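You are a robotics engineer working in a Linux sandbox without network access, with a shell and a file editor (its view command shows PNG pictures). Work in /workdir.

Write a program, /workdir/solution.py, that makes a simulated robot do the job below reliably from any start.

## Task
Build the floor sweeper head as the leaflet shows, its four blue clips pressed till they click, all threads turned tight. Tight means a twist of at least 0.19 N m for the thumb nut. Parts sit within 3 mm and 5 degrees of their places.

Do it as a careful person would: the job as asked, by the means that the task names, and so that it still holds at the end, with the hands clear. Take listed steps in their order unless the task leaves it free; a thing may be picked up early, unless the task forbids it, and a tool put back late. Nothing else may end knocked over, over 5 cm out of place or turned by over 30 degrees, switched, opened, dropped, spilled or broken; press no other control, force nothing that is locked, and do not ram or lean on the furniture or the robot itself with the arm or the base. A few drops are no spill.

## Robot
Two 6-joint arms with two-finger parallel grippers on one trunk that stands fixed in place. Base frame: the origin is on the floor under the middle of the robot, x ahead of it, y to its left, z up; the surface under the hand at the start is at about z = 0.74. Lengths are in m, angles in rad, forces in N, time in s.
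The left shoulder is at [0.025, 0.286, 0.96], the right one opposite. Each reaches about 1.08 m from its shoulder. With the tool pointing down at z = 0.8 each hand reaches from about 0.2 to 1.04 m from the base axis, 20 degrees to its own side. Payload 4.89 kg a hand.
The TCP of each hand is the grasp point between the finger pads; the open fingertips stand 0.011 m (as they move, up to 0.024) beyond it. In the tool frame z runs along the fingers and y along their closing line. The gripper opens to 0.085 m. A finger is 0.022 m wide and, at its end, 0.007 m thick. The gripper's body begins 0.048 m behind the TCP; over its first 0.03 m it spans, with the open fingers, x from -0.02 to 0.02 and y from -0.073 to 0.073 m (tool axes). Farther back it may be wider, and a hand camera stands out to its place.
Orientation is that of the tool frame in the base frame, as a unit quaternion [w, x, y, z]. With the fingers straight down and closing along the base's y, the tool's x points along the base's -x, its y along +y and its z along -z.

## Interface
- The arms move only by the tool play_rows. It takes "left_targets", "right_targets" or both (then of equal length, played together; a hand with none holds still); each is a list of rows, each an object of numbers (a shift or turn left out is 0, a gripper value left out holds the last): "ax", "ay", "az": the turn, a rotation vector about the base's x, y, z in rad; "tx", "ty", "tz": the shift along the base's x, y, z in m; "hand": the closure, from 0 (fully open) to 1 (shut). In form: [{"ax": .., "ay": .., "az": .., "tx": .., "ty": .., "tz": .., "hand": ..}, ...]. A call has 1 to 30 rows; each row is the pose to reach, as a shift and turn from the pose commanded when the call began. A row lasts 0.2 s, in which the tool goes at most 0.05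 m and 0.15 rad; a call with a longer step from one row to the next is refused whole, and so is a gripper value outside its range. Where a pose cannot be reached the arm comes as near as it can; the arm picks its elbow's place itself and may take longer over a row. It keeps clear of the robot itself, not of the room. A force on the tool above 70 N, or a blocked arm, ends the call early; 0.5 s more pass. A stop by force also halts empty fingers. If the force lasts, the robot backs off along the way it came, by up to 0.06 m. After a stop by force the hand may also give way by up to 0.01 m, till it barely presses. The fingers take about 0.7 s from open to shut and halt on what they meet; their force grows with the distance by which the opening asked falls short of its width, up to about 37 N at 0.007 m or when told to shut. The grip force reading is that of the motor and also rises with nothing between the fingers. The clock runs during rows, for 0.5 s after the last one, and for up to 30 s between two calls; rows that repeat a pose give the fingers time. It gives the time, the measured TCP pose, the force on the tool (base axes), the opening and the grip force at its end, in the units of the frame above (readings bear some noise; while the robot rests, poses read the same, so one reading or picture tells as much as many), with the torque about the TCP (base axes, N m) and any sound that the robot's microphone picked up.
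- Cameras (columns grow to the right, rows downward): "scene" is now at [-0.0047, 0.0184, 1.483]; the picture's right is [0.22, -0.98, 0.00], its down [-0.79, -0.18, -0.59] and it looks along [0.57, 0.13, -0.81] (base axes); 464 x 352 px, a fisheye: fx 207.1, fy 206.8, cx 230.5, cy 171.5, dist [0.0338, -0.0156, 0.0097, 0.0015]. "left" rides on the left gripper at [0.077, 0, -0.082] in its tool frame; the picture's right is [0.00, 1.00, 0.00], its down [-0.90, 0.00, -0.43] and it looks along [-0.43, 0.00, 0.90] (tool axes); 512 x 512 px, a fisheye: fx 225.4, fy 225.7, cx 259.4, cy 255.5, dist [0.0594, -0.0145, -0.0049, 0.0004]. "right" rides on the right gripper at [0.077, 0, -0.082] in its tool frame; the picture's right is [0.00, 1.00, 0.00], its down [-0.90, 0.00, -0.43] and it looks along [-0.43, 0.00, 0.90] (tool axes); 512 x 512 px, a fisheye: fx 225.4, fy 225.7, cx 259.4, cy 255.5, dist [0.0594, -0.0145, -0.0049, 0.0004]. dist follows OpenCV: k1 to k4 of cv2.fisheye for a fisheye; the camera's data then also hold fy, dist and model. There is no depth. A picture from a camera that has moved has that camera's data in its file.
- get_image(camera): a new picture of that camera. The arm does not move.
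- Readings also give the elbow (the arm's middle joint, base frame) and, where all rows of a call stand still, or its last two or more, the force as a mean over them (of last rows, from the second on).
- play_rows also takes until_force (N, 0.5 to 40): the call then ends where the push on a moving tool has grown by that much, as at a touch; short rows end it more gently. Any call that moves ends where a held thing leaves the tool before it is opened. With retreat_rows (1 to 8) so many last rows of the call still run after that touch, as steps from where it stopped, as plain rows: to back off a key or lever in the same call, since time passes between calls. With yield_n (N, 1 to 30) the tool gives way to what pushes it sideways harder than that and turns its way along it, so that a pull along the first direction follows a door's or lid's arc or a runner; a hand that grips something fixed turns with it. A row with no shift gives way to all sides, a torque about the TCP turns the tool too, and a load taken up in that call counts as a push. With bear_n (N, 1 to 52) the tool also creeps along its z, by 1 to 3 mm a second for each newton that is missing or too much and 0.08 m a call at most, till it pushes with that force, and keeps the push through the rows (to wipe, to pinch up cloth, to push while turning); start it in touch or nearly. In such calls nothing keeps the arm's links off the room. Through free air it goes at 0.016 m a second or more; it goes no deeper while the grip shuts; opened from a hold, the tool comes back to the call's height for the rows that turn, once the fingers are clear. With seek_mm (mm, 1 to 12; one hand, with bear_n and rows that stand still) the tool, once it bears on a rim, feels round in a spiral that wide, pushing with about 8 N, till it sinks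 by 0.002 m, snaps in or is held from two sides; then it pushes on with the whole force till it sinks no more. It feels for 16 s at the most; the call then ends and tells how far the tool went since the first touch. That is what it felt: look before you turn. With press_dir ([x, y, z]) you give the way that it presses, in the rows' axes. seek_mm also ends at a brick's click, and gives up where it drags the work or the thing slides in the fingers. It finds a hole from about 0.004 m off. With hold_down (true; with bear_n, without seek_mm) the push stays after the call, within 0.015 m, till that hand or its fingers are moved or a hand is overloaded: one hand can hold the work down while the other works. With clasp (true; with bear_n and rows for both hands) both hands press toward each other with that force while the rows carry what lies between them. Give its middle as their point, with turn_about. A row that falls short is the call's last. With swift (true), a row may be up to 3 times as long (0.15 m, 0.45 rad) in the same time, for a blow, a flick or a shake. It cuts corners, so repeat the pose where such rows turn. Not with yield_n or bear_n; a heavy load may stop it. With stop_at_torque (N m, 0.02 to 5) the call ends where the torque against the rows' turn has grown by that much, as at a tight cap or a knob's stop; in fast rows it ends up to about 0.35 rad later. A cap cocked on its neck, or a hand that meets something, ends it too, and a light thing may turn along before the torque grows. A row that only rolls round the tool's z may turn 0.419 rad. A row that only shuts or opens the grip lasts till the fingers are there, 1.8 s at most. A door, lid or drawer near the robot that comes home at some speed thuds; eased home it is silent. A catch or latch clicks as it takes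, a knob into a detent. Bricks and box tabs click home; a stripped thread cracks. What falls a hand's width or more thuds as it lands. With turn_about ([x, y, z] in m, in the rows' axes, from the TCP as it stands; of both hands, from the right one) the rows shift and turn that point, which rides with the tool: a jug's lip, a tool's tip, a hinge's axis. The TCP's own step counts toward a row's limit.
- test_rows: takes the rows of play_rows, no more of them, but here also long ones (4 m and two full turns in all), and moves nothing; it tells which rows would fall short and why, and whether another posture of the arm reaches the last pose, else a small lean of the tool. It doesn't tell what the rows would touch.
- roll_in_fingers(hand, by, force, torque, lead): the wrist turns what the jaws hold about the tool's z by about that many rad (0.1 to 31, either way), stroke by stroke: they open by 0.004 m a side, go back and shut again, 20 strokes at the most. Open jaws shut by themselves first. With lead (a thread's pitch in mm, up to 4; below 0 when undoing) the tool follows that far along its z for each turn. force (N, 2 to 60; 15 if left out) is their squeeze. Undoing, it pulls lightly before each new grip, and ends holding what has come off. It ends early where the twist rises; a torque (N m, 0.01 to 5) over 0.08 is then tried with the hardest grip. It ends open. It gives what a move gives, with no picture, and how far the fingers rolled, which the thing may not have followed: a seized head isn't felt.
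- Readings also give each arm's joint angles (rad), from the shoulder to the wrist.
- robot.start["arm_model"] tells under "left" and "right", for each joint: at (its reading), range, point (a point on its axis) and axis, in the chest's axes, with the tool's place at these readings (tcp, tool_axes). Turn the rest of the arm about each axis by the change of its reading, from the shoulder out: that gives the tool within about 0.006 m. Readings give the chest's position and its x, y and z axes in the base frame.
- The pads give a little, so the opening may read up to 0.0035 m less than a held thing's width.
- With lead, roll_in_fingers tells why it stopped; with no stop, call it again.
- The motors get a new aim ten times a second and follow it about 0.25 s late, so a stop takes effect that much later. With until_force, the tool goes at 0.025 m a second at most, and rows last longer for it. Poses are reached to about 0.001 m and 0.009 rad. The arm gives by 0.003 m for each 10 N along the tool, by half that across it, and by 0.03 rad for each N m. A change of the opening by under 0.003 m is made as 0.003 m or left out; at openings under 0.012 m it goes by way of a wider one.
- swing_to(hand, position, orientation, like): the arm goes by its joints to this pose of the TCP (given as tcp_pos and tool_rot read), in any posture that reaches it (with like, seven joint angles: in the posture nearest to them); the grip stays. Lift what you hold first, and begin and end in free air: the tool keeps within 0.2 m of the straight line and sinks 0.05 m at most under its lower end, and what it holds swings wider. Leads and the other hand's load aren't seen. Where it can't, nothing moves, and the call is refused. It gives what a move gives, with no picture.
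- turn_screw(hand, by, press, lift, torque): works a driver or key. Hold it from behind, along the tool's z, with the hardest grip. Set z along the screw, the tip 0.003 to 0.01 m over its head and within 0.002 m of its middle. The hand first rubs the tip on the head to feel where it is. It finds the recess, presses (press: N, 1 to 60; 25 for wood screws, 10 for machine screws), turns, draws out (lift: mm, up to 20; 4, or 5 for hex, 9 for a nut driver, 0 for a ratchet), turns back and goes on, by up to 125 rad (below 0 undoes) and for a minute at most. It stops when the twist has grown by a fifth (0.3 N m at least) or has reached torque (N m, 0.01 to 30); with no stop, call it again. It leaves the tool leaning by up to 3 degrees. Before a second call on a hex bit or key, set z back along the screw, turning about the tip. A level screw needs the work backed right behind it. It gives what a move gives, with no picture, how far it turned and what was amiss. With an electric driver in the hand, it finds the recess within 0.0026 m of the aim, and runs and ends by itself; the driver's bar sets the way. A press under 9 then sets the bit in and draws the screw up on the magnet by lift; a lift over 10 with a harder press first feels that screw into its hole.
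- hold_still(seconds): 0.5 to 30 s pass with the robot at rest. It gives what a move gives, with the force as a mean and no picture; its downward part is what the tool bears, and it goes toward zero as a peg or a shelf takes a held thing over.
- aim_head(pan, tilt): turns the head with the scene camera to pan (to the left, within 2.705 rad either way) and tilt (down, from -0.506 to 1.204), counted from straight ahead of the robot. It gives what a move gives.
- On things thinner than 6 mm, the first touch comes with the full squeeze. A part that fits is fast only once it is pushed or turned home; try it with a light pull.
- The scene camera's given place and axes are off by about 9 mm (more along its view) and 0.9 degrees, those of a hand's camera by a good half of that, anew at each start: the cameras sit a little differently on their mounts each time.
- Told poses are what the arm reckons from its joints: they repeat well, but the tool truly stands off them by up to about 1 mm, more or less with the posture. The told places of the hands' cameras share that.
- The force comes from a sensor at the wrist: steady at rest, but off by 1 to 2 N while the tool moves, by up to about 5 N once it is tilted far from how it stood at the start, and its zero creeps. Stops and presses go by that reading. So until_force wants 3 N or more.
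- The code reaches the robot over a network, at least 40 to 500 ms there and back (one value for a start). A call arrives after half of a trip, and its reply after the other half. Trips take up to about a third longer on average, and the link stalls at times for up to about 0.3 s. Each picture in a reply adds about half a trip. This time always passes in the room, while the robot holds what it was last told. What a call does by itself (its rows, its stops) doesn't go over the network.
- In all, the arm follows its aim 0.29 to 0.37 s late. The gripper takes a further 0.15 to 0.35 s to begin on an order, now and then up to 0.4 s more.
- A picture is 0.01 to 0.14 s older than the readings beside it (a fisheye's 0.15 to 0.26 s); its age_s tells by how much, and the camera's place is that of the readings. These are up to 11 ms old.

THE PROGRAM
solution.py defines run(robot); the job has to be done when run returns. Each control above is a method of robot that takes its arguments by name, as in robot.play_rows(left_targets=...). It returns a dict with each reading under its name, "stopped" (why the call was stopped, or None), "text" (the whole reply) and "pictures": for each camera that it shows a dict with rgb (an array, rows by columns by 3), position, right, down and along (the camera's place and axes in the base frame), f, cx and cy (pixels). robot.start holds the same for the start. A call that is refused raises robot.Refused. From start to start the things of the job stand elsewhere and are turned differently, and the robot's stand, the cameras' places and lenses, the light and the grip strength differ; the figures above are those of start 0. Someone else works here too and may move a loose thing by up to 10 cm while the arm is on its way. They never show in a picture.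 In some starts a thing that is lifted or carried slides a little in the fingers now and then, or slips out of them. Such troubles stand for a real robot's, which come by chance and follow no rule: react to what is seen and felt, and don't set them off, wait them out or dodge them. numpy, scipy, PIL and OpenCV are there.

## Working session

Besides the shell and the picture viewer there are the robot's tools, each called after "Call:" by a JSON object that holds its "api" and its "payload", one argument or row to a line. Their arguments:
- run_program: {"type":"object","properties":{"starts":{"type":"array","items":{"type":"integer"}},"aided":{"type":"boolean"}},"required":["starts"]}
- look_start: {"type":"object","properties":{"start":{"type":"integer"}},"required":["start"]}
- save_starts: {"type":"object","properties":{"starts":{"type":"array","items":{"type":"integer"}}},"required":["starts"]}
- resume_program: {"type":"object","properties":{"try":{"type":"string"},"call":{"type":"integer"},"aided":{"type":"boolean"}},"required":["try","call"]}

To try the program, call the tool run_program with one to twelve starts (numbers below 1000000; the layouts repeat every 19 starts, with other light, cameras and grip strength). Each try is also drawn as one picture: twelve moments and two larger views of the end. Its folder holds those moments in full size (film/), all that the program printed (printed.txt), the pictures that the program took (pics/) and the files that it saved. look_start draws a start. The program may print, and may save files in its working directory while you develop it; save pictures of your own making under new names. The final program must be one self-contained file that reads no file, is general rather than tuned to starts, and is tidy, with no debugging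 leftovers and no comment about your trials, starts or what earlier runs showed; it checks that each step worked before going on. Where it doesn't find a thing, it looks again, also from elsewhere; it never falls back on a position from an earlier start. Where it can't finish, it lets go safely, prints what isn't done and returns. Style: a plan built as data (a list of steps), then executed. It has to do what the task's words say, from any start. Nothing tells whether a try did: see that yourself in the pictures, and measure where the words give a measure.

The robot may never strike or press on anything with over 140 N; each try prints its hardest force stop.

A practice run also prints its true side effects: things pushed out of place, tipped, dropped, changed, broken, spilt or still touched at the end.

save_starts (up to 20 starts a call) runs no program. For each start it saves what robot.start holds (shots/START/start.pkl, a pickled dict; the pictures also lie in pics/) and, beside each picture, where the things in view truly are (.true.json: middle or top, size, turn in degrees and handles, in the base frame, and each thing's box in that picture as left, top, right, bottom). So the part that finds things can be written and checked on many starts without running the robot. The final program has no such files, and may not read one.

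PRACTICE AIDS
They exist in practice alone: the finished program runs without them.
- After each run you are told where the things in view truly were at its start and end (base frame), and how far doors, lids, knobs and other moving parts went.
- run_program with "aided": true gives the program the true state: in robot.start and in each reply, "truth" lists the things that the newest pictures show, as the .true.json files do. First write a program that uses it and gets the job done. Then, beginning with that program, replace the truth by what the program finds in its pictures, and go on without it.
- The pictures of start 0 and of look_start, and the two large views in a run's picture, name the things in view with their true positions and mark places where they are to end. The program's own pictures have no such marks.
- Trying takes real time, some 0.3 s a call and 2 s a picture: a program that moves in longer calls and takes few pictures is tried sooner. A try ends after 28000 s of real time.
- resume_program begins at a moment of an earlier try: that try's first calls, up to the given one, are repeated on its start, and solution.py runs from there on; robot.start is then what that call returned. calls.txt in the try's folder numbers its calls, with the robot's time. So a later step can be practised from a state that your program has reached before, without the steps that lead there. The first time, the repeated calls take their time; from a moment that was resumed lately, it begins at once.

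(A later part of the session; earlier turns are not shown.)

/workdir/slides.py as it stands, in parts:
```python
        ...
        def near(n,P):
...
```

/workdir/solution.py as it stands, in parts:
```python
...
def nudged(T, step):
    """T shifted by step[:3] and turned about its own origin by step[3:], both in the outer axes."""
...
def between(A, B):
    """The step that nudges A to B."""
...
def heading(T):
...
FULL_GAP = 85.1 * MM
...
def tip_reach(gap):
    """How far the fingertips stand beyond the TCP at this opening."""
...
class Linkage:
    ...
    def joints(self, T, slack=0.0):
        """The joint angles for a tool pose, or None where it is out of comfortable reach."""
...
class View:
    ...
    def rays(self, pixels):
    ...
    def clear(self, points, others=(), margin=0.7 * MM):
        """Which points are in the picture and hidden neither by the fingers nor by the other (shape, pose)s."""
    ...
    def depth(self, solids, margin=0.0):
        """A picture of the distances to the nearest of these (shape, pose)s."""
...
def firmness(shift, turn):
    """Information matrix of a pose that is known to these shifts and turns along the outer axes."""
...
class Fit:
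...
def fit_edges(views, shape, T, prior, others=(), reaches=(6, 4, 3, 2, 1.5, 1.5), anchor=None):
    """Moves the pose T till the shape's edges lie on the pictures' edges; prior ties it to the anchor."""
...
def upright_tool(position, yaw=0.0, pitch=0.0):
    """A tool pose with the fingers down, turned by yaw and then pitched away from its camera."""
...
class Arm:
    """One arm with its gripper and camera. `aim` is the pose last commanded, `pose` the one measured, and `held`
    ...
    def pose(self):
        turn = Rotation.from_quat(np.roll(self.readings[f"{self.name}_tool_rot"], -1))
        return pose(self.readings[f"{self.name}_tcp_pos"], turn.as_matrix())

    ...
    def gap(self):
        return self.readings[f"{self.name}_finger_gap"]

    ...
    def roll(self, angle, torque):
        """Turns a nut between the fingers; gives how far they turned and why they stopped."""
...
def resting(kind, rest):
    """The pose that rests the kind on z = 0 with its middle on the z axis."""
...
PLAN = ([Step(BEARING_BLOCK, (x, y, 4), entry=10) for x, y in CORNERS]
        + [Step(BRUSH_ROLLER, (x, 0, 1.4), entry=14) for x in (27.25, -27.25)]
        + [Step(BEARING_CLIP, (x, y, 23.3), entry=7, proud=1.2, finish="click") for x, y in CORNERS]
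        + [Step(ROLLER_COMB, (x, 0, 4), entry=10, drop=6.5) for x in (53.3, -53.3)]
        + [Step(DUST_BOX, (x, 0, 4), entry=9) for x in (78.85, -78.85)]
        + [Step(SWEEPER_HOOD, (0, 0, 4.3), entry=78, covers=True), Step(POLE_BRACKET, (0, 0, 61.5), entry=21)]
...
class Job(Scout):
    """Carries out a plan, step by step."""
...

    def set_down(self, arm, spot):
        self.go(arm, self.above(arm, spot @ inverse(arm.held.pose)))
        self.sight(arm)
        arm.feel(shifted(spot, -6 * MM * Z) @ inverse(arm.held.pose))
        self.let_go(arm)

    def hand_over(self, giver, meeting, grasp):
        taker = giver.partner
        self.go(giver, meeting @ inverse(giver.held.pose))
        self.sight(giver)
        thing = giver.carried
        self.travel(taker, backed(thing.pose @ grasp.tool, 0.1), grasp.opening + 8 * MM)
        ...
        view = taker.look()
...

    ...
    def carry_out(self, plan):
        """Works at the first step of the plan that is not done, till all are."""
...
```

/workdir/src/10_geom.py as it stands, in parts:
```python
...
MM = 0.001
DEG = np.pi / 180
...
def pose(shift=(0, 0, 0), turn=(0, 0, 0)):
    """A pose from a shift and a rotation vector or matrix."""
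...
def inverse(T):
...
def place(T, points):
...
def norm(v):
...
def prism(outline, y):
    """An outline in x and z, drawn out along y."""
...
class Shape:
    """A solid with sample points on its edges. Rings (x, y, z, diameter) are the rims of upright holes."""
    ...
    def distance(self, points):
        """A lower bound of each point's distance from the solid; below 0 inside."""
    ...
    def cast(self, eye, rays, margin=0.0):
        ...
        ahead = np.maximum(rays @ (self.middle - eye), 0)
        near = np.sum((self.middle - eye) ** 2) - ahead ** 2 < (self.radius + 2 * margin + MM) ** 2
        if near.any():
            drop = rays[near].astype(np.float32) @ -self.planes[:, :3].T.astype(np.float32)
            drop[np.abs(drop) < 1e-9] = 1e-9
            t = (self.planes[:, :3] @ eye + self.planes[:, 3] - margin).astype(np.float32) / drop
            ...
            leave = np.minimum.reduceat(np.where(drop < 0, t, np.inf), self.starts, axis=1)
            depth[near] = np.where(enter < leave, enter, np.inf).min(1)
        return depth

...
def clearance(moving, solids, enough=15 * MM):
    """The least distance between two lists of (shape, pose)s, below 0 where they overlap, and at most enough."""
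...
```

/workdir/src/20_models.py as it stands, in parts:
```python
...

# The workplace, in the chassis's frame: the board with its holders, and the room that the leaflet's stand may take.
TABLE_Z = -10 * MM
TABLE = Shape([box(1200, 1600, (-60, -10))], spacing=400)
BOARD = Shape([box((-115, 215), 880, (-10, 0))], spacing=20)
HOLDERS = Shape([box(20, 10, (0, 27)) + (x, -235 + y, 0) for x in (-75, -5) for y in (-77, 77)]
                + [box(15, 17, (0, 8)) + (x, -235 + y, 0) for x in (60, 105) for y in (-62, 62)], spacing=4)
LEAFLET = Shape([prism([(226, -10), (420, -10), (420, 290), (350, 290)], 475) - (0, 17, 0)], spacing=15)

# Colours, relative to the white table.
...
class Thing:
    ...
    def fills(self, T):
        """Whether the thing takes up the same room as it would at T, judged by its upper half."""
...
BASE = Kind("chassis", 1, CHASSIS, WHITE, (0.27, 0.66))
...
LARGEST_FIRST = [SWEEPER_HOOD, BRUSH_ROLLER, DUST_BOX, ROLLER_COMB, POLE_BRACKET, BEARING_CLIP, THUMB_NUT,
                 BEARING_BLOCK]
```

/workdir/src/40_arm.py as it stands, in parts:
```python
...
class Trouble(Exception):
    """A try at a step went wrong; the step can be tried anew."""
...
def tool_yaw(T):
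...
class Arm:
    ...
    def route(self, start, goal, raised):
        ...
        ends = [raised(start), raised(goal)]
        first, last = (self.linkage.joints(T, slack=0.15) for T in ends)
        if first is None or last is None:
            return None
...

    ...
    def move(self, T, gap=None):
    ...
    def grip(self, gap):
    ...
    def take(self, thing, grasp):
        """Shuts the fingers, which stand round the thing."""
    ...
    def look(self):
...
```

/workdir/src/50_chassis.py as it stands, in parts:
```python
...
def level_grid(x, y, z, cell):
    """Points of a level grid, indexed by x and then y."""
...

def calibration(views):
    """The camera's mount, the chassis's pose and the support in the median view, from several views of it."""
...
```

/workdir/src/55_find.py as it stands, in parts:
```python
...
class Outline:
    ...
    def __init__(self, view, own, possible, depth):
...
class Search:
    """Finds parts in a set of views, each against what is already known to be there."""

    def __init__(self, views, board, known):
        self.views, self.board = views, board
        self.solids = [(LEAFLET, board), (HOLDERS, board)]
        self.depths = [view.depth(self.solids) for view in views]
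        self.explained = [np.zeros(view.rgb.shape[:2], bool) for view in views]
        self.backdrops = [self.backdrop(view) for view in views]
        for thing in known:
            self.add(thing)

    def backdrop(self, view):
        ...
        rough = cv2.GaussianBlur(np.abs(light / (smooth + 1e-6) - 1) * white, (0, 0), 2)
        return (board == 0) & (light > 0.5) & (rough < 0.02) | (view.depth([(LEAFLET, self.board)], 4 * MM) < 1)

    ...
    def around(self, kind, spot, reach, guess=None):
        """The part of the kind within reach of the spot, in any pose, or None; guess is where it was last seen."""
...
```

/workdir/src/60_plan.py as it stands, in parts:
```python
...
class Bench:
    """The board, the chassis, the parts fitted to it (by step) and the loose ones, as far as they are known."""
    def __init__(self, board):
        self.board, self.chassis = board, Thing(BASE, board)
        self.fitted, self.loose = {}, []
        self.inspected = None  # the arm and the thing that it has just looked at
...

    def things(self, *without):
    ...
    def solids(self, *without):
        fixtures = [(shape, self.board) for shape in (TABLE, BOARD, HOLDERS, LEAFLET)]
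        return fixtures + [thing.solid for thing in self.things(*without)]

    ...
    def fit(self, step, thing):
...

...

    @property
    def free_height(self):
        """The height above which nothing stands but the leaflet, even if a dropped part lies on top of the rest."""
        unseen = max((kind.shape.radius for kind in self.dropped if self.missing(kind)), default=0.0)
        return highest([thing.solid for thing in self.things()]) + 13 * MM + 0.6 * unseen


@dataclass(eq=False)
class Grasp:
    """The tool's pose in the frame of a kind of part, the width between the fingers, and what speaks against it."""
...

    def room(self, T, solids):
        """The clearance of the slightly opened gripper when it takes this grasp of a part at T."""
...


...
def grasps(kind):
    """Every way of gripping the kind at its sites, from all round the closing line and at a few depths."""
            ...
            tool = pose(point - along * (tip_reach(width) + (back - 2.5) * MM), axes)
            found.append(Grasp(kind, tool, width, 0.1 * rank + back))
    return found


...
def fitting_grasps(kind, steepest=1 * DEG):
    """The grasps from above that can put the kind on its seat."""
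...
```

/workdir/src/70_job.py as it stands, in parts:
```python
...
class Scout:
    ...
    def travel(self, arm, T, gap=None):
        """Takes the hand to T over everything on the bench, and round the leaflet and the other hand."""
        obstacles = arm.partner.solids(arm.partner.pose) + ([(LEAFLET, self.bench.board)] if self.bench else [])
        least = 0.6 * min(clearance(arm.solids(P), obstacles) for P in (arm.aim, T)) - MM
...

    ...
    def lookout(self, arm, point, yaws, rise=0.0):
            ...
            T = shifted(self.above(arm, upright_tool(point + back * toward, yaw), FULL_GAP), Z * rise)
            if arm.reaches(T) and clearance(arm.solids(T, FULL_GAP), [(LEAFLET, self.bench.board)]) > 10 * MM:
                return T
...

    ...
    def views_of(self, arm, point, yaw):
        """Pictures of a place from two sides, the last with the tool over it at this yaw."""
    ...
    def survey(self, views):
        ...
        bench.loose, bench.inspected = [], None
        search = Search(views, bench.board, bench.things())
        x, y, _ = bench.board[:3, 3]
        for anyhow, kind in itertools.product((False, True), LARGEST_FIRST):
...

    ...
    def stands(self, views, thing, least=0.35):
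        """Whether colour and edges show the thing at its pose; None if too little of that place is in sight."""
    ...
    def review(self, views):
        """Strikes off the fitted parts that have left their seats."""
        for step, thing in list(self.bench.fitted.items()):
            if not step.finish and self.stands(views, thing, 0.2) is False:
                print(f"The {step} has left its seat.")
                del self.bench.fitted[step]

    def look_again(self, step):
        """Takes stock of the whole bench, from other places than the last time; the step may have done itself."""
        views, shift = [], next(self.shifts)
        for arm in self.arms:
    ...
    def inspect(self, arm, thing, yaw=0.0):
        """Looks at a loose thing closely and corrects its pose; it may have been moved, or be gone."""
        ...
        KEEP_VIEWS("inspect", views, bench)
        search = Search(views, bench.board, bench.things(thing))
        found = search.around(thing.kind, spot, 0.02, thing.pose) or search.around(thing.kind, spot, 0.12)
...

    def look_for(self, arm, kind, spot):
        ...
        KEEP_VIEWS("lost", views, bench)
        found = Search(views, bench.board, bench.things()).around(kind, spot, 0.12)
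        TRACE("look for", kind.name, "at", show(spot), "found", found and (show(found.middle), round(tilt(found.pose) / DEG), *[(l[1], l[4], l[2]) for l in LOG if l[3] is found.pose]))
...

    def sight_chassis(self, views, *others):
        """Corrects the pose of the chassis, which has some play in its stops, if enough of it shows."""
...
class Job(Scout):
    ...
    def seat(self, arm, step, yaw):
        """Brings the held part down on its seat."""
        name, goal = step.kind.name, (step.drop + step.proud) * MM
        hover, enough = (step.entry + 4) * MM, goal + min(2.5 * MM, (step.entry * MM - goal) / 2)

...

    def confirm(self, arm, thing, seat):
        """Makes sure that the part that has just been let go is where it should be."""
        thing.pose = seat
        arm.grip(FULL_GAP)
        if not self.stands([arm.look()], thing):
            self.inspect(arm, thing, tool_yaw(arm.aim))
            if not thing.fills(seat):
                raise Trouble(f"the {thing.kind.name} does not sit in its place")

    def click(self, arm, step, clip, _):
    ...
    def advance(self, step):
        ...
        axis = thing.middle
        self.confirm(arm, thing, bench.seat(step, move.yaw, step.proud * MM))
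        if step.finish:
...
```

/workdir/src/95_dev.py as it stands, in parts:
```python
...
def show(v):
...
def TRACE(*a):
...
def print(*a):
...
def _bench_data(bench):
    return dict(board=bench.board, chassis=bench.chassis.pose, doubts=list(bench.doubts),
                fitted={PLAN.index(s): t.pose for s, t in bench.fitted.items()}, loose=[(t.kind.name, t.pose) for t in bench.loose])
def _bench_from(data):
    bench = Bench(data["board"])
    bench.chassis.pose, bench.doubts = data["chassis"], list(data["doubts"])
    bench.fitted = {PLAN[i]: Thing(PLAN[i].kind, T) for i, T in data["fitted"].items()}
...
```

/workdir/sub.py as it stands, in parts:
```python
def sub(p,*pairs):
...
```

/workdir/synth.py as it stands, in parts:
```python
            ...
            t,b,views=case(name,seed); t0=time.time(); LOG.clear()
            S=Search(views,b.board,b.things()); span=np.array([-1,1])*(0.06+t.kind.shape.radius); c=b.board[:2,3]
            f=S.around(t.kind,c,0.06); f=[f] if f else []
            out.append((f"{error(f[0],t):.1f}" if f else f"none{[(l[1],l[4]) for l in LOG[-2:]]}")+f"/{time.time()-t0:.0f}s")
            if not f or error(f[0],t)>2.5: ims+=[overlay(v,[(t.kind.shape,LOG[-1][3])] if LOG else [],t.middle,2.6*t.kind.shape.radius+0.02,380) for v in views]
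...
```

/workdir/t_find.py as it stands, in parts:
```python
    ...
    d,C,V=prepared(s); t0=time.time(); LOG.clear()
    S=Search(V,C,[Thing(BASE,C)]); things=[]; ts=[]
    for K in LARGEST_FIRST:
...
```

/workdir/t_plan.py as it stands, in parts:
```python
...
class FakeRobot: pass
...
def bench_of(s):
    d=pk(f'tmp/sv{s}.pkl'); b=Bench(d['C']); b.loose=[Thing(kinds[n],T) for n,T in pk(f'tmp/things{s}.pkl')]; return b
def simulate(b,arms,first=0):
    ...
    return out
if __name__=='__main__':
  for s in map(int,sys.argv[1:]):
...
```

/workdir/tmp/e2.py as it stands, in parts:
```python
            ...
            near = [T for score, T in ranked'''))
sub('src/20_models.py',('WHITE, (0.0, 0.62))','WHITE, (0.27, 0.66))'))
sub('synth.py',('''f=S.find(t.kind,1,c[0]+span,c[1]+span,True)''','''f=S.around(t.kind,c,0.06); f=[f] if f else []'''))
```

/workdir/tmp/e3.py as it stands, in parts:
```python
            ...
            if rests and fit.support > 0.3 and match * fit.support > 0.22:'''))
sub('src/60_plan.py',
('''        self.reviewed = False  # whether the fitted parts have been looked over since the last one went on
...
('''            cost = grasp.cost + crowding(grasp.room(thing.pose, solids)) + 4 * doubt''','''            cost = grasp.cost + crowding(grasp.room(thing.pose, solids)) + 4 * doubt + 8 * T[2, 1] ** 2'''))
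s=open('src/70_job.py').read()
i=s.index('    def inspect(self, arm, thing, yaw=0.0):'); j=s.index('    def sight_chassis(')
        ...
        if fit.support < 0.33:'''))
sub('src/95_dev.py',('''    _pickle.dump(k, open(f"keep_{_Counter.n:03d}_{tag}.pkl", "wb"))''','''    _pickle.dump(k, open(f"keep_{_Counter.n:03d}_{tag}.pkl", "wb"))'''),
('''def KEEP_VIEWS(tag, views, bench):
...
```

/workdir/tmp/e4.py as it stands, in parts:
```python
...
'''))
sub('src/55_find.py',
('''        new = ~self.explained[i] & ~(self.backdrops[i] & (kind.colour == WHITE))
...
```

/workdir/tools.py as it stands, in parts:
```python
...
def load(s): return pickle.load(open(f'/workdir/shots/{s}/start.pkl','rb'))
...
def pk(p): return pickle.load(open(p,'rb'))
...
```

```bash
cd /workdir && python3 - <<'EOF'
from sub import sub
sub('src/10_geom.py',
('''        near = np.sum((self.middle - eye) ** 2) - ahead ** 2 < (self.radius + 2 * margin + MM) ** 2
        if near.any():
            drop = rays[near].astype(np.float32) @ -self.planes[:, :3].T.astype(np.float32)
''','''        near = np.flatnonzero(np.sum((self.middle - eye) ** 2) - ahead ** 2 < (self.radius + 2 * margin + MM) ** 2)
        for batch in np.array_split(near, len(near) // 1000 + 1):
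            drop = rays[batch].astype(np.float32) @ -self.planes[:, :3].T.astype(np.float32)
'''),
('''            depth[near] = np''','''            depth[batch] = np'''))
sub('src/20_models.py',
('''# The workplace, in the chassis's frame: the board with its holders, and the room that the leaflet's stand may take.''',
 '''# The workplace, in the chassis's frame: the board with its holders, and the room behind it that the leaflet may take.'''),
('''LEAFLET = Shape([prism([(226, -10), (420, -10), (420, 290), (350, 290)], 475) - (0, 17, 0)], spacing=15)
''','''LEAFLET_ROOM = Shape([prism([(220, -10), (440, -10), (440, 290), (355, 290)], 520) - (0, 20, 0)], spacing=15)

# The leaflet's sheet and its whole stand, from the middle of its lower edge.
SHEET = Shape([prism([(0, 0), (3, 0), (144, 265), (141, 265)], 420)], spacing=6)
STAND = Shape([prism([(-7, 0), (195, 0), (155, 272), (134, 272)], 428)], spacing=15)
'''))
sub('src/40_arm.py',
('''        first, last = (self.linkage.joints(T, slack=0.15) for T in ends)
''','''        first, last = self.linkage.joints(ends[0], slack=np.inf), self.linkage.joints(ends[1], slack=0.15)
'''))
sub('src/50_chassis.py',
('''def calibration(views):''','''def find_leaflet(views, board):
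    """The best fit of the leaflet, which stands on the table behind the board."""
    foot = board @ pose((0.24, 0, TABLE_Z))
    views = [view for view in views if norm(view.eye - foot[:3, 3]) < 0.45]
    prior = firmness((8 * MM, 10 * MM, 0.3 * MM), (0.05 * DEG, 0.05 * DEG, 2 * DEG))
    starts = [foot @ pose(Y * y * MM, Z * yaw * DEG) for y in range(-120, 121, 15) for yaw in (-3, 0, 3)]
    rough = max((fit_edges(views, SHEET, T, prior, (), (8, 5, 3)) for T in starts), key=lambda fit: fit.evidence)
    return fit_edges(views, SHEET, rough.pose, prior, (), (3, 2, 1.5))


def calibration(views):'''))
sub('src/55_find.py',
('''    def __init__(self, views, board, known):
        self.views, self.board = views, board
        self.solids = [(LEAFLET, board), (HOLDERS, board)]
''','''    def __init__(self, views, bench, *without):
        self.views, self.board, self.leaflet = views, bench.board, bench.leaflet
        self.solids = [self.leaflet, (HOLDERS, self.board)]
'''),
('for thing in known:','for thing in bench.things(*without):'),
('view.depth([(LEAFLET, self.board)], 4 * MM)','view.depth([self.leaflet], 4 * MM)'))
sub('src/60_plan.py',
('''        self.board, self.chassis = board, Thing(BASE, board)
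''','''        self.board, self.chassis, self.leaflet = board, Thing(BASE, board), (LEAFLET_ROOM, board)
'''),
('''(TABLE, BOARD, HOLDERS, LEAFLET)]
''','''(TABLE, BOARD, HOLDERS)] + [self.leaflet]
'''),
('''    def room(self, T, solids):''','''    @property
    def bites(self):
        """Whether the part reaches well up on both pads."""
        pad = level_grid((-8, 9), (4, 21), 0, 1).reshape(-1, 3)[:, [0, 2, 1]] * (MM, 0, -MM) + tip_reach(self.width) * Z
        sides = (place(self.tool, pad + side * (self.width / 2 - MM) * Y) for side in (1, -1))
        return all(self.kind.shape.distance(points).min() < 0 for points in sides)

    def room(self, T, solids):'''),
('''            found.append(Grasp(kind, tool, width, 0.1 * rank + back))
    return found''','''            found.append(Grasp(kind, tool, width, 0.1 * rank + back))
    return [grasp for grasp in found if grasp.bites]'''))
sub('src/70_job.py',
('([(LEAFLET, self.bench.board)] if self.bench else [])','([self.bench.leaflet] if self.bench else [])'),
('clearance(arm.solids(T, FULL_GAP), [(LEAFLET, self.bench.board)])','clearance(arm.solids(T, FULL_GAP), [self.bench.leaflet])'),
('''        search = Search(views, bench.board, bench.things())
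        x, y, _''','''        leaflet = find_leaflet(views, bench.board)
        TRACE("leaflet", show(inverse(bench.board) @ leaflet.pose), round(leaflet.support, 2))
        if leaflet.support > 0.35:
            bench.leaflet = (STAND, leaflet.pose)
        search = Search(views, bench)
        x, y, _'''),
('Search(views, bench.board, bench.things(thing))','Search(views, bench, thing)'),
('Search(views, bench.board, bench.things()).around','Search(views, bench).around'),
('''        """Strikes off the fitted parts that have left their seats."""
        for step, thing in list(self.bench.fitted.items()):
            if not step.finish and self.stands(views, thing, 0.2) is False:
                print(f"The {step} has left its seat.")
                del self.bench.fitted[step]
''','''        """Strikes off the fitted parts that have left their seats."""
        bench = self.bench
        for step, thing in list(bench.fitted.items()):
            if not step.finish and self.stands(views, thing, 0.2) is False:
                print(f"The {step} seems to have left its seat.")
                del bench.fitted[step]
                found = Search(views, bench).around(thing.kind, thing.middle, 0.03, thing.pose)
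                bench.loose += [found] if found else []
'''),
('goal + min(2.5 * MM, (step','goal + min(3.5 * MM, (step'),
('''        thing.pose = seat
        arm.grip(FULL_GAP)
        if not self.stands([arm.look()], thing):
            self.inspect(arm, thing, tool_yaw(arm.aim))
            if not thing.fills(seat):
                raise Trouble(f"the {thing.kind.name} does not sit in its place")
''','''        views = self.views_of(arm, thing.middle, tool_yaw(arm.aim))
        self.sight_chassis(views)
        thing.pose = seat = self.bench.seat(step, yaw, step.proud * MM)
        if not self.stands(views, thing):
            self.inspect(arm, thing, tool_yaw(arm.aim))
            if not thing.fills(seat):
                raise Trouble(f"the {thing.kind.name} does not sit in its place")
'''),
('def confirm(self, arm, thing, seat):','def confirm(self, arm, thing, step, yaw):'),
('self.confirm(arm, thing, bench.seat(step, move.yaw, step.proud * MM))','self.confirm(arm, thing, step, move.yaw)'))
sub('src/95_dev.py',
('dict(board=bench.board, chassis','dict(leaflet=bench.leaflet[1] if bench.leaflet[0] is STAND else None, board=bench.board, chassis'),
('''    bench.chassis.pose, bench.doubts = data''','''    if data.get("leaflet") is not None:
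        bench.leaflet = STAND, data["leaflet"]
    bench.chassis.pose, bench.doubts = data'''))
sub('vw.py',('''    bench.chassis.pose, bench.doubts = data''','''    if data.get("leaflet") is not None: bench.leaflet = STAND, data["leaflet"]
    bench.chassis.pose, bench.doubts = data'''))
sub('synth.py',('Search(views,b.board,b.things())','Search(views,b)'))
sub('t_find.py',('S=Search(V,C,[Thing(BASE,C)])','b=Bench(C); lf=find_leaflet(V,C); b.leaflet=(STAND,lf.pose); pickle.dump(lf.pose,open(f"tmp/leaf{s}.pkl","wb")); print("leaflet",round(lf.support,2)); S=Search(V,b)'))
sub('t_plan.py',("b=Bench(d['C']);","b=Bench(d['C']); b.leaflet=(STAND,pk(f'tmp/leaf{s}.pkl'));"))
EOF
./build.sh; cat > tmp/t7.py <<'EOF'
from solution import *
import time
for k in LARGEST_FIRST:
    t=time.time(); G=grasps(k); print(k.name,len(G),len(k.sites)*288,f'{time.time()-t:.1f}s',sorted({round(g.cost,1) for g in fitting_grasps(k)}))
EOF
./py tmp/t7.py; (/usr/bin/time -v ./py t_find.py 0 1 3 4 8 2>&1 | grep -v "^\s[A-Z][a-z]* [a-zA-Z(]*.*:" ; ) > tmp/f1.txt & (./py t_find.py 9 11 13 14 17 > tmp/f2.txt 2>&1); wait; cut -c1-200 tmp/f1.txt tmp/f2.txt
```

```text
1997 solution.py
[0] hood 288 288 0.0s [0.0, 2.0, 4.0, 6.0]
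[0] brush roller 1290 1440 0.2s [0.0, 0.1, 0.2, 0.3, 0.4, 2.0, 2.1, 2.2, 2.3, 2.4, 4.0, 4.1, 4.2, 4.3, 4.4, 6.0, 6.1, 6.2, 6.3, 6.4]
[0] dust box 4008 4032 0.8s [0.0, 0.1, 0.2, 0.3, 0.4, 0.5, 0.6, 0.7, 0.8, 0.9, 1.0, 1.1, 2.0, 2.1, 2.2, 2.3, 2.4, 2.5, 2.6, 2.7, 2.8, 2.9, 3.0, 3.1, 4.0, 4.1, 4.2, 4.3, 4.4, 4.5, 4.6, 4.7, 4.8, 4.9, 5.0, 5.1, 6.0, 6.1, 6.2, 6.3, 6.4, 6.5, 6.6, 6.7, 6.8, 6.9, 7.0, 7.1]
[0] roller comb 1646 2016 0.3s [0.0, 0.1, 0.2, 0.3, 0.4, 2.0, 2.1, 2.2, 2.3, 2.4]
[0] pole bracket 1392 1440 0.2s [0.0, 0.1, 0.2, 2.0, 4.0, 6.0]
[0] bearing clip 824 864 0.2s [0.0, 0.1, 2.0, 2.1, 4.0, 4.1, 6.0]
[0] thumb nut 3168 4608 0.6s [0.0, 0.1, 0.2, 0.3, 0.4, 0.5, 0.6, 0.7, 0.8, 0.9, 1.0, 1.1, 1.2, 1.3, 1.4, 1.5, 2.0, 2.1, 2.2, 2.3, 2.4, 2.5, 2.6, 2.7, 2.8, 2.9, 3.0, 3.1, 3.2, 3.3, 3.4, 3.5, 4.0, 4.1, 4.2, 4.3, 4.4, 4.5, 4.6, 4.7, 6.0, 6.1, 6.2, 6.3, 6.4, 6.5, 6.6, 6.7]
[0] bearing block 856 864 0.1s [0.0, 0.1, 2.0, 2.1, 4.0, 4.1, 6.0, 6.1]
bash: line 283: /usr/bin/time: No such file or directory
/workdir/t_find.py:9: RuntimeWarning: invalid value encountered in arccos
  tilt=np.degrees(np.arccos(th.pose[2,2])); log=[l for l in LOG if l[3] is th.pose][0]
leaflet 0.57
9 44.6 [2.5, 2.8, 3.7, 2.4, 9.7, 4.2, 4.9, 12.3] rejected [('oller', 0.9, 0.57), ('b nut', 0.37, 0.31), ('b nut', 0.46, 0.33), ('b nut', 0.33, 0.34), ('b nut', 0.43, 0.37), ('b nut', 0.29, 0.18), ('bl
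leaflet 0.52
11 46.0 [2.6, 2.9, 3.5, 3.1, 10.4, 4.7, 3.9, 12.3] rejected [('oller', 0.89, 0.41), ('b nut', 0.51, 0.36), ('b nut', 0.35, 0.27), ('b nut', 0.33, 0.32), ('b nut', 0.51, 0.34), ('block', 0.45, 0.11), (
leaflet 0.54
13 48.7 [2.5, 3.1, 6.2, 2.8, 10.2, 4.8, 4.0, 12.9] rejected [('oller', 0.89, 0.54), ('t box', 0.75, 0.51), ('b nut', 0.33, 0.3), ('b nut', 0.39, 0.26), ('b nut', 0.46, 0.32), ('b nut', 0.47, 0.35), ('
    nut not in truth 1.06 0.75
leaflet 0.56
14 46.3 [2.3, 2.8, 3.7, 2.7, 10.0, 4.6, 3.3, 14.5] rejected [('oller', 0.88, 0.62), ('acket', 0.71, 0.58), ('b nut', 0.34, 0.44), ('b nut', 0.49, 0.25), ('b nut', 0.49, 0.26), ('block', 0.44, 0.12), (
  !! brush roller [ 1.   2.2 -0.8] yaw 0.0 tilt 1 11 0.87 0.68 [(275, 0.68, 2), (275, 0.68, 2)]
  !! brush roller [ 1.1  2.2 -0.6] yaw 0.0 tilt 1 11 0.88 0.62 [(276, 0.62, 2), (274, 0.62, 2)]
    nut not in truth 0.81 0.72
leaflet 0.56
17 56.6 [2.5, 2.7, 4.9, 3.1, 14.4, 4.7, 4.1, 18.0] rejected [('oller', 0.87, 0.52), (' comb', 1.1, 0.5), ('acket', 0.69, 0.72), ('b nut', 0.39, 0.24), ('b nut', 0.54, 0.3), ('b nut', 0.47, 0.33), ('b 
  !! brush roller [ 0.1  0.1 -2.7] yaw 0.3 tilt 0 11 0.89 0.53 [(186, 0.53, 2), (185, 0.53, 2)]
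```

```bash
cd /workdir && ls tmp/sv*.pkl | tr '\n' ' '; (./py t_find.py 0 1 3 4 8 > tmp/f1.txt 2>&1 ; grep -v "^leaf" tmp/f1.txt | cut -c1-110) & (./py t_plan.py 9 11 13 14 17 | tr '|' '\n' | grep "ASIDE\|HANDOVER\|NONE\|^[0-9]" | cut -c1-150 > tmp/p2.txt); wait; cat tmp/p2.txt
```

```text
tmp/sv0.pkl tmp/sv1.pkl tmp/sv11.pkl tmp/sv13.pkl tmp/sv14.pkl tmp/sv17.pkl tmp/sv3.pkl tmp/sv4.pkl tmp/sv8.pkl tmp/sv9.pkl /workdir/t_find.py:9: RuntimeWarning: invalid value encountered in arccos
  tilt=np.degrees(np.arccos(th.pose[2,2])); log=[l for l in LOG if l[3] is th.pose][0]
0 66.9 [4.0, 4.0, 5.0, 3.8, 23.8, 5.0, 4.2, 14.7] rejected [('oller', 0.82, 0.56), ('acket', 0.39, 0.22), ('b 
  !! brush roller [ 1.1  0.5 -2.3] yaw -0.2 tilt 0 11 0.84 0.59 [(227, 0.59, 2), (226, 0.59, 2)]
1 54.8 [2.7, 3.3, 4.1, 2.9, 9.3, 5.1, 5.8, 19.5] rejected [('oller', 0.84, 0.64), ('b nut', 0.52, 0.33), ('b n
    nut not in truth 1.09 0.76
3 62.6 [3.6, 4.5, 5.8, 4.7, 18.7, 4.6, 4.1, 13.2] rejected [('oller', 0.89, 0.58), (' comb', 1.11, 0.51), ('ac
4 50.2 [3.3, 3.2, 4.3, 3.0, 12.2, 5.2, 5.9, 10.6] rejected [('oller', 0.91, 0.59), ('acket', 0.32, 0.22), ('b 
  !! brush roller [ 0.6  1.1 -2.2] yaw -0.0 tilt 2 11 0.91 0.61 [(220, 0.61, 2), (218, 0.61, 2)]
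8 44.0 [2.5, 3.1, 5.2, 3.0, 9.6, 5.0, 3.8, 9.7] rejected [('oller', 0.82, 0.58), (' comb', 1.02, 0.56), ('b nu
9 9.9 block l 0.4 w14 g0.1 r5.0 
 clip r 15.8 w29 g6.0 r3.5 sl40 ASIDE tilt 90->0 sl50 [-0.02 -0.24] 
11 5.2 block l 0.5 w14 g0.1 r5.0 
 comb r 11.8 w30 g0.5 r2.5 sl11 HANDOVER tilt 101 w8 g0.0 slants 46 46 
13 10.7 block l 0.6 w14 g0.1 r5.0 
 comb r 12.4 w30 g0.6 r1.4 4s HANDOVER tilt 91 w8 g0.0 slants 47 47 
14 5.2 block l 0.3 w14 g0.1 r5.0 
 comb r 10.2 w30 g0.5 r5.0 HANDOVER tilt 91 w8 g0.0 slants 46 46 
17 4.8 block l 0.6 w14 g0.1 r5.0 
```

```bash
cd /workdir && cat > t_kin.py <<'EOF'
"""Kinematic dry run: one part is put at a random place, and its step is carried out without pictures."""
from t_plan import *
import solution as S
S.TRACE=lambda *a:None; S.CHECKPOINT=lambda *a:None; S.TRACE_CALL=lambda *a:None
NOTES=[]; S.print=lambda *a:NOTES.append(str(a[0]).split(': ')[-1])
def setpose(arm,T):
    arm.readings[arm.name+'_tcp_pos']=T[:3,3].copy(); arm.readings[arm.name+'_tool_rot']=np.roll(Rotation.from_matrix(T[:3,:3]).as_quat(),1)
def play(arm,poses,gap=None,**options):
    job=arm.job
    if gap is not None: arm.readings[arm.name+'_finger_gap']=gap
    for T in poses:
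        if arm.linkage.joints(T,0.2) is None: NOTES.append('OUT OF REACH'); break
    if not options:
        way=[arm.aim]+poses
        for A,B in zip(way,way[1:]):
            for f in (0.5,1):
                T=nudged(A,between(A,B)*f)
                if norm(between(A,B))>1e-6:
                    c=clearance(arm.solids(T),job.bench.solids()+arm.partner.solids(arm.partner.pose)[:1])
                    if c<-0.3*MM and not (arm.held and f==0.5 and A is way[0]): NOTES.append(f'HIT {c*1000:.1f} '+[f.name for f in traceback.extract_stack() if f.name in ('pick','let_go','set_down','hand_over','seat','confirm','click','inspect','park')][-1])
    arm.aim=poses[-1]; setpose(arm,poses[-1]); job.rows+=len(poses)
    if 'bear_n' in options: arm.sounds+='snap'
import traceback
Arm.play=play; Arm.look=lambda arm:None
_take=Arm.take
def take(arm,thing,grasp):
    arm.grip=lambda g:arm.readings.__setitem__(arm.name+'_finger_gap',grasp.width); _take(arm,thing,grasp); del arm.grip
Arm.take=take
def inspect(job,arm,thing,yaw=0.0): job.views_of(arm,thing.middle,yaw); job.bench.inspected=(arm,thing)
Job.inspect=inspect; Job.sight=Job.sight_chassis=Job.review=Job.screw=lambda *a:None; Job.stands=lambda *a:True
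Job.look_again=lambda *a:None
S.KEEP=lambda *a,**k:None; S.fit_edges=lambda views,shape,T,*a:Fit(T,1.0,100,None)
def trial(s,seed):
    rng=np.random.default_rng(seed); b=bench_of(s); r=FakeRobot(); r.start=tools.load(s); job=Job(r); job.bench=b; job.rows=0; NOTES.clear()
    for a in job.arms: a.job=job; a.aim=upright_tool((0.42,0.5*a.side,1.0)); setpose(a,a.aim)
    kind=LARGEST_FIRST[rng.integers(8)]; i=max(i for i,st in enumerate(PLAN) if st.kind is kind)
    for st in PLAN[:i]:
        th=next(t for t in b.loose if t.kind is st.kind); b.fit(st,th)
    th=next(t for t in b.loose if t.kind is kind)
    while True:
        x,y=rng.uniform(-0.19,0.3),rng.uniform(-0.52,0.52); rest=kind.rests[rng.integers(len(kind.rests))]
        for z in (TABLE_Z,0):
            T=b.board@pose((x,y,z+0.2*MM),Z*rng.uniform(0,7))@resting(kind,rest)
            ok=clearance([(kind.shape,T)],b.solids(th))>0 and (z<0 or BOARD.distance(np.array([[x,y,-0.005]]))[0]<0)
            if ok: break
        if ok: break
    th.pose=T; t0=time.time()
    try: job.carry_out(PLAN[:i+1]); res='ok'
    except Trouble as t: res='FAIL'
    notes=collections.Counter(NOTES)
    if res!='ok' or notes: print(s,seed,res,kind.name,f'at {x*1000:.0f} {y*1000:.0f} rest {kind.rests.index(rest)} yaw {heading(T)/DEG:.0f}',dict(notes.most_common(4)),f'{time.time()-t0:.0f}s',flush=True)
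    return res=='ok'
if __name__=='__main__':
    a,n=int(sys.argv[1]),int(sys.argv[2]); L=(0,1,3,4,8,9,11,13,14,17)
    print(sum(trial(L[k%10],k) for k in range(a,a+n)),'of',n)
EOF
(timeout 500 ./py t_kin.py 0 100 > tmp/k1.txt 2>&1) & (timeout 500 ./py t_kin.py 100 100 > tmp/k2.txt 2>&1); wait; cut -c1-220 tmp/k1.txt tmp/k2.txt
```

```text
Traceback (most recent call last):
  File "/workdir/t_kin.py", line 55, in <module>
    print(sum(trial(L[k%10],k) for k in range(a,a+n)),'of',n)
          ~~~^^^^^^^^^^^^^^^^^^^^^^^^^^^^^^^^^^^^^^^^
  File "/workdir/t_kin.py", line 55, in <genexpr>
    print(sum(trial(L[k%10],k) for k in range(a,a+n)),'of',n)
              ~~~~~^^^^^^^^^^^
  File "/workdir/t_kin.py", line 48, in trial
    try: job.carry_out(PLAN[:i+1]); res='ok'
         ~~~~~~~~~~~~~^^^^^^^^^^^^
  File "/workdir/src/70_job.py", line 422, in carry_out
    CHECKPOINT(self, plan.index(step), moves[step])
    ^^^^^^^^^^
NameError: name 'CHECKPOINT' is not defined
Traceback (most recent call last):
  File "/workdir/t_kin.py", line 55, in <module>
    print(sum(trial(L[k%10],k) for k in range(a,a+n)),'of',n)
          ~~~^^^^^^^^^^^^^^^^^^^^^^^^^^^^^^^^^^^^^^^^
  File "/workdir/t_kin.py", line 55, in <genexpr>
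    print(sum(trial(L[k%10],k) for k in range(a,a+n)),'of',n)
              ~~~~~^^^^^^^^^^^
  File "/workdir/t_kin.py", line 48, in trial
    try: job.carry_out(PLAN[:i+1]); res='ok'
         ~~~~~~~~~~~~~^^^^^^^^^^^^
  File "/workdir/src/70_job.py", line 422, in carry_out
    CHECKPOINT(self, plan.index(step), moves[step])
    ^^^^^^^^^^
NameError: name 'CHECKPOINT' is not defined
```

```bash
cd /workdir && cat keep.py | head -20; cat prep.py | head -20; head -5 v4.py; cat tools.py | head -30
```

```text
from meas import *
import sys,time,os
def TRACE(*a): pass
def TRACE_CALL(*a): pass
def KEEP(*a,**k): pass
KINDS={k.name:k for k in LARGEST_FIRST+[BASE]}
def rundir(r): return (glob.glob(f'runs/{r}')+sorted(glob.glob(f'runs/{r}_*')))[0]
def kept(path):
    k=pk(path); v=View(k['picture'],white=k['white']); v.pose=k['pose']
    if 'tool' in k: v.blockers=[(gripper(k['gap']+2*MM,whole=False),k['tool'])]
    k['view']=v; k['solids']=[(KINDS[n].shape,T) for n,T in k['items']]
    return k
if __name__=='__main__':
    d=rundir(sys.argv[1]); ims=[]
    for c in sys.argv[3:]:
        k=kept(glob.glob(f'{d}/keep_{int(c):03d}_*.pkl')[0]); sh,T=k['solids'][0]
        ims.append(overlay(k['view'],k['solids'],place(T,sh.middle),float(sys.argv[2]),500 if len(sys.argv)<10 else 380))
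    save('tmp/a.png',grid(ims,3 if len(sys.argv)<10 else 4))
from meas import *
import sys,time,os
def views_of(d,tags,mounts=None,arm=None):
    out=[]
    for e in d['data']:
        if e['tag'] in tags and arm in (None,e['arm']):
            v=View(e['pic'],mounts[e['arm']] if mounts else np.eye(4)); v.blockers=[(gripper(e['gap'],whole=False),e['tool'])]; v.arm=e['arm']; out.append(v)
    return out
if __name__=='__main__':
  for p in sorted(glob.glob('runs/00[5-9]_start*/survey.pkl')):
    s=int(p.split('start')[1].split('/')[0])
    if os.path.exists(f'tmp/sv{s}.pkl'): continue
    d=pk(p); Cs=[]
    for arm in ('left','right'):
        t=time.time()
        M,C,sup=calibration(views_of(d,['cal'],arm=arm)); d['mounts'][arm]=M; Cs.append(C)
        print(s,arm,show(M),show(C),round(sup,2),round(time.time()-t,1))
    d['C']=nudged(Cs[0],between(*Cs)/2)
    pickle.dump(d,open(f'tmp/sv{s}.pkl','wb'))
from col import *
def prepared(s,tags=('survey',)):
    d=pk(f'tmp/sv{s}.pkl'); C=d['C']; V=[]
    for arm in ('left','right'):
        w=table_white(views_of(d,['cal'],d['mounts'],arm),C)
import pickle, json, numpy as np, cv2
from PIL import Image
def load(s): return pickle.load(open(f'/workdir/shots/{s}/start.pkl','rb'))
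def truth(s):
    out={}
    for c in ['scene','left','right']:
        for t in json.load(open(f'/workdir/shots/{s}/pics/000_{c}.true.json'))['things']:
            out[(t['name'],tuple(t['centre']))]=t
    return list(out.values())
def save(name,a): Image.fromarray(np.asarray(a,np.uint8)).save(name)
def project(cam,P):
    P=np.asarray(P,float)-cam['position']
    x=P@cam['right'];y=P@cam['down'];z=P@cam['along']
    r=np.hypot(x,y);th=np.arctan2(r,z);k=cam['dist'];t2=th*th
    d=th*(1+t2*(k[0]+t2*(k[1]+t2*(k[2]+t2*k[3]))))/np.maximum(r,1e-12)
    return np.stack([cam['cx']+cam['f']*x*d,cam['cy']+cam['fy']*y*d],-1)
def rays(cam,uv):
    uv=np.asarray(uv,float)
    x=(uv[...,0]-cam['cx'])/cam['f'];y=(uv[...,1]-cam['cy'])/cam['fy']
    d=np.hypot(x,y);th=d.copy();k=cam['dist']
    for _ in range(8):
        t2=th*th
        f=th*(1+t2*(k[0]+t2*(k[1]+t2*(k[2]+t2*k[3]))))-d
        g=1+t2*(3*k[0]+t2*(5*k[1]+t2*(7*k[2]+t2*9*k[3])))
        th=th-f/g
    s=np.sin(th)/np.maximum(d,1e-12)
    return (x*s)[...,None]*cam['right']+(y*s)[...,None]*cam['down']+np.cos(th)[...,None]*cam['along']
def onplane(cam,uv,z):
    r=rays(cam,uv); t=(z-cam['position'][2])/r[...,2]
    return cam['position']+r*t[...,None]
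```

```bash
cd /workdir && python3 - <<'EOF'
s=open('t_kin.py').read()
s=s.replace("import solution as S\n","class _G:\n    def __setattr__(self,k,v): Job.carry_out.__globals__[k]=v\nS=_G()\n")
open('t_kin.py','w').write(s)
EOF
(timeout 500 ./py t_kin.py 0 100 > tmp/k1.txt 2>&1) & (timeout 500 ./py t_kin.py 100 100 > tmp/k2.txt 2>&1); wait; cut -c1-220 tmp/k1.txt tmp/k2.txt
```

```text
Traceback (most recent call last):
  File "/workdir/t_kin.py", line 57, in <module>
    print(sum(trial(L[k%10],k) for k in range(a,a+n)),'of',n)
          ~~~^^^^^^^^^^^^^^^^^^^^^^^^^^^^^^^^^^^^^^^^
  File "/workdir/t_kin.py", line 57, in <genexpr>
    print(sum(trial(L[k%10],k) for k in range(a,a+n)),'of',n)
              ~~~~~^^^^^^^^^^^
  File "/workdir/t_kin.py", line 50, in trial
    try: job.carry_out(PLAN[:i+1]); res='ok'
         ~~~~~~~~~~~~~^^^^^^^^^^^^
  File "/workdir/src/70_job.py", line 423, in carry_out
    self.advance(step)
    ~~~~~~~~~~~~^^^^^^
  File "/workdir/src/70_job.py", line 361, in advance
    self.hand_over(arm, move.meeting, move.second)
    ~~~~~~~~~~~~~~^^^^^^^^^^^^^^^^^^^^^^^^^^^^^^^^
  File "/workdir/src/70_job.py", line 249, in hand_over
    TRACE("handover", show(between(thing.pose, fit.pose)), round(fit.support, 2), fit.count)
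                      ~~~~^^^^^^^^^^^^^^^^^^^^^^^^^^^^^^^
  File "/workdir/meas.py", line 51, in show
    def show(T): return np.round(between(np.eye(4),T)*[1000,1000,1000,57.3,57.3,57.3],2)
                                 ~~~~~~~^^^^^^^^^^^^^
  File "/workdir/src/10_geom.py", line 47, in between
    return np.r_[B[:3, 3] - A[:3, 3], Rotation.from_matrix(B[:3, :3] @ A[:3, :3].T).as_rotvec()]
                 ~^^^^^^^
IndexError: too many indices for array: array is 1-dimensional, but 2 were indexed
0 100 FAIL thumb nut at 102 -220 rest 2 yaw -150 {} 34s
Traceback (most recent call last):
  File "/workdir/t_kin.py", line 57, in <module>
    print(sum(trial(L[k%10],k) for k in range(a,a+n)),'of',n)
          ~~~^^^^^^^^^^^^^^^^^^^^^^^^^^^^^^^^^^^^^^^^
  File "/workdir/t_kin.py", line 57, in <genexpr>
    print(sum(trial(L[k%10],k) for k in range(a,a+n)),'of',n)
              ~~~~~^^^^^^^^^^^
  File "/workdir/t_kin.py", line 50, in trial
    try: job.carry_out(PLAN[:i+1]); res='ok'
         ~~~~~~~~~~~~~^^^^^^^^^^^^
  File "/workdir/src/70_job.py", line 423, in carry_out
    self.advance(step)
    ~~~~~~~~~~~~^^^^^^
  File "/workdir/src/70_job.py", line 361, in advance
    self.hand_over(arm, move.meeting, move.second)
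    ~~~~~~~~~~~~~~^^^^^^^^^^^^^^^^^^^^^^^^^^^^^^^^
  File "/workdir/src/70_job.py", line 249, in hand_over
    TRACE("handover", show(between(thing.pose, fit.pose)), round(fit.support, 2), fit.count)
                      ~~~~^^^^^^^^^^^^^^^^^^^^^^^^^^^^^^^
  File "/workdir/meas.py", line 51, in show
    def show(T): return np.round(between(np.eye(4),T)*[1000,1000,1000,57.3,57.3,57.3],2)
                                 ~~~~~~~^^^^^^^^^^^^^
  File "/workdir/src/10_geom.py", line 47, in between
    return np.r_[B[:3, 3] - A[:3, 3], Rotation.from_matrix(B[:3, :3] @ A[:3, :3].T).as_rotvec()]
                 ~^^^^^^^
IndexError: too many indices for array: array is 1-dimensional, but 2 were indexed
```

```bash
cd /workdir && python3 - <<'EOF'
s=open('t_kin.py').read()
s=s.replace("S.TRACE=lambda *a:None;","MOVES=[]; S.show=lambda v:''\nS.TRACE=lambda *a:MOVES.append(f\"{a[1][0]}:{a[2].split()[-1]} {a[4]} w{a[6]*1000:.0f} s{a[8]} {a[11][:1]}{a[12][:1]}\") if a[0]=='move' else None\n").replace("\n S.CHECKPOINT","\nS.CHECKPOINT")
s=s.replace("NOTES.clear()","NOTES.clear(); MOVES.clear()").replace("if res!='ok' or notes: print(","if res!='ok' or notes or len(MOVES)>4: print(").replace("f'{time.time()-t0:.0f}s',flush","f'{time.time()-t0:.0f}s',len(MOVES),MOVES[:5],flush")
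open('t_kin.py','w').write(s)
EOF
(timeout 560 ./py t_kin.py 0 100 > tmp/k1.txt 2>&1) & (timeout 560 ./py t_kin.py 100 100 > tmp/k2.txt 2>&1); wait; cut -c1-260 tmp/k1.txt tmp/k2.txt
```

```text
8 4 FAIL bearing clip at -6 314 rest 2 yaw -142 {} 14s 12 ['l:clip 16.6 w29 s0 a', 'l:clip 13.1 w29 s0 a', 'l:clip 13.1 w29 s0 a', 'l:clip 13.1 w29 s0 a', 'l:clip 13.1 w29 s0 a']
13 7 FAIL bearing block at 250 287 rest 2 yaw 90 {} 10s 12 ['l:block 12.4 w26 s10 a', 'l:block 14.7 w26 s0 a', 'l:block 14.7 w26 s0 a', 'l:block 14.7 w26 s0 a', 'l:block 14.7 w26 s0 a']
4 13 ok bearing block at 229 323 rest 3 yaw -75 {} 3s 5 ['l:hood 17.7 w32 s0 a', 'l:block 12.0 w22 s20 a', 'l:block 22.6 w14 s40 a', 'l:block 17.2 w14 s40 a', 'l:block -1.3 w22 s0 ']
13 17 FAIL bearing clip at -111 60 rest 3 yaw -94 {} 13s 12 ['l:clip 18.3 w29 s40 a', 'l:clip 13.3 w29 s0 a', 'l:clip 13.1 w29 s0 a', 'l:clip 13.1 w29 s0 a', 'l:clip 13.1 w29 s0 a']
3 22 FAIL thumb nut at -92 -428 rest 1 yaw 15 {'OUT OF REACH': 14, 'there is no free way for the left hand.': 8} 16s 8 ['l:nut 11.3 w26 s50 a', 'l:nut 11.6 w26 s50 a', 'l:nut 13.2 w26 s40 a', 'l:nut 15.3 w26 s50 a', 'l:nut 15.6 w26 s50 a']
14 28 FAIL bearing clip at 244 276 rest 3 yaw -167 {} 5s 12 ['l:hood 23.6 w32 s0 a', 'l:clip 10.5 w16 s0 a', 'l:clip 13.4 w29 s0 a', 'l:clip 13.0 w29 s0 a', 'l:clip 13.0 w29 s0 a']
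9 45 FAIL bearing block at 69 274 rest 2 yaw -155 {} 8s 12 ['l:block 12.3 w22 s10 a', 'l:block 14.5 w22 s0 a', 'l:block 14.5 w22 s0 a', 'l:block 14.5 w22 s0 a', 'l:block 14.5 w22 s0 a']
4 63 FAIL roller comb at 296 -315 rest 1 yaw 41 {'no roller comb is to be had.': 8} 2s 0 []
0 70 FAIL bearing clip at 35 -304 rest 2 yaw 93 {} 10s 12 ['r:clip 9.7 w29 s0 a', 'r:clip 13.1 w29 s0 a', 'r:clip 13.1 w29 s0 a', 'r:clip 13.1 w29 s0 a', 'r:clip 13.1 w29 s0 a']
1 71 FAIL bearing block at -168 24 rest 1 yaw -26 {'there is no free way for the right hand.': 8} 2s 1 ['r:block 7.1 w14 s40 a']
8 84 FAIL bearing clip at 251 259 rest 2 yaw -5 {} 11s 12 ['l:clip 10.0 w16 s0 a', 'l:clip 13.5 w16 s0 a', 'l:clip 13.5 w16 s0 a', 'l:clip 13.5 w16 s0 a', 'l:clip 13.5 w16 s0 a']
11 86 FAIL bearing block at -104 120 rest 2 yaw 148 {} 16s 12 ['l:block 10.7 w26 s0 a', 'l:block 14.7 w26 s0 a', 'l:block 14.7 w26 s0 a', 'l:block 14.7 w26 s0 a', 'l:block 14.7 w26 s0 a']
0 90 FAIL bearing clip at 147 -235 rest 2 yaw 7 {} 14s 12 ['r:clip 10.8 w29 s0 a', 'r:clip 13.1 w29 s0 a', 'r:clip 13.1 w29 s0 a', 'r:clip 13.1 w29 s0 a', 'r:clip 13.1 w29 s0 a']
11 96 FAIL thumb nut at 170 50 rest 2 yaw 33 {} 54s 12 ['l:nut 10.3 w26 s0 a', 'l:nut 15.8 w26 s0 a', 'l:nut 15.8 w26 s0 a', 'l:nut 15.8 w26 s0 a', 'l:nut 15.8 w26 s0 a']
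17 99 ok bearing block at 88 -222 rest 3 yaw 65 {} 16s 5 ['r:comb 20.9 w8 s1 a', 'r:block 14.5 w14 s50 a', 'r:block 10.9 w26 s0 a', 'r:block 17.3 w14 s40 a', 'r:block -1.2 w22 s0 ']
87 of 100
0 100 FAIL thumb nut at 102 -220 rest 2 yaw -150 {} 37s 12 ['r:nut 10.1 w26 s0 a', 'r:nut 15.7 w26 s0 a', 'r:nut 15.7 w26 s0 a', 'r:nut 15.7 w26 s0 a', 'r:nut 15.7 w26 s0 a']
9 115 FAIL bearing clip at -132 131 rest 3 yaw -93 {} 14s 12 ['l:clip 19.0 w29 s40 a', 'l:clip 13.1 w29 s0 a', 'l:clip 13.1 w29 s0 a', 'l:clip 13.1 w29 s0 a', 'l:clip 13.1 w29 s0 a']
14 128 FAIL bearing clip at -137 -259 rest 2 yaw 19 {} 8s 12 ['r:clip 10.0 w16 s0 a', 'r:clip 13.4 w29 s0 a', 'r:clip 13.1 w29 s0 a', 'r:clip 13.1 w29 s0 a', 'r:clip 13.1 w29 s0 a']
11 146 FAIL bearing block at 199 -61 rest 2 yaw 17 {} 13s 12 ['r:block 10.3 w26 s0 a', 'r:block 14.4 w26 s0 a', 'r:block 14.4 w26 s0 a', 'r:block 14.4 w26 s0 a', 'r:block 14.4 w26 s0 a']
4 153 FAIL bearing clip at 77 -405 rest 3 yaw -27 {} 14s 12 ['r:clip 17.9 w29 s50 a', 'r:clip 13.1 w29 s0 a', 'r:clip 13.1 w29 s0 a', 'r:clip 13.1 w29 s0 a', 'r:clip 13.1 w29 s0 a']
1 181 FAIL bearing clip at 234 484 rest 3 yaw -160 {} 10s 12 ['l:clip 18.0 w29 s50 a', 'l:clip 13.1 w29 s0 a', 'l:clip 13.1 w29 s0 a', 'l:clip 13.1 w29 s0 a', 'l:clip 13.1 w29 s0 a']
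4 183 FAIL bearing block at 252 196 rest 3 yaw -148 {'no bearing block is to be had.': 8} 1s 0 []
4 193 FAIL bearing clip at -67 212 rest 2 yaw 26 {} 10s 12 ['l:clip 10.1 w16 s0 a', 'l:clip 13.5 w16 s0 a', 'l:clip 13.5 w16 s0 a', 'l:clip 13.5 w16 s0 a', 'l:clip 13.5 w16 s0 a']
13 197 FAIL bearing block at 244 502 rest 3 yaw -177 {} 10s 12 ['l:block 17.4 w22 s50 a', 'l:block 14.5 w22 s0 a', 'l:block 14.5 w22 s0 a', 'l:block 14.5 w22 s0 a', 'l:block 14.5 w22 s0 a']
91 of 100
```

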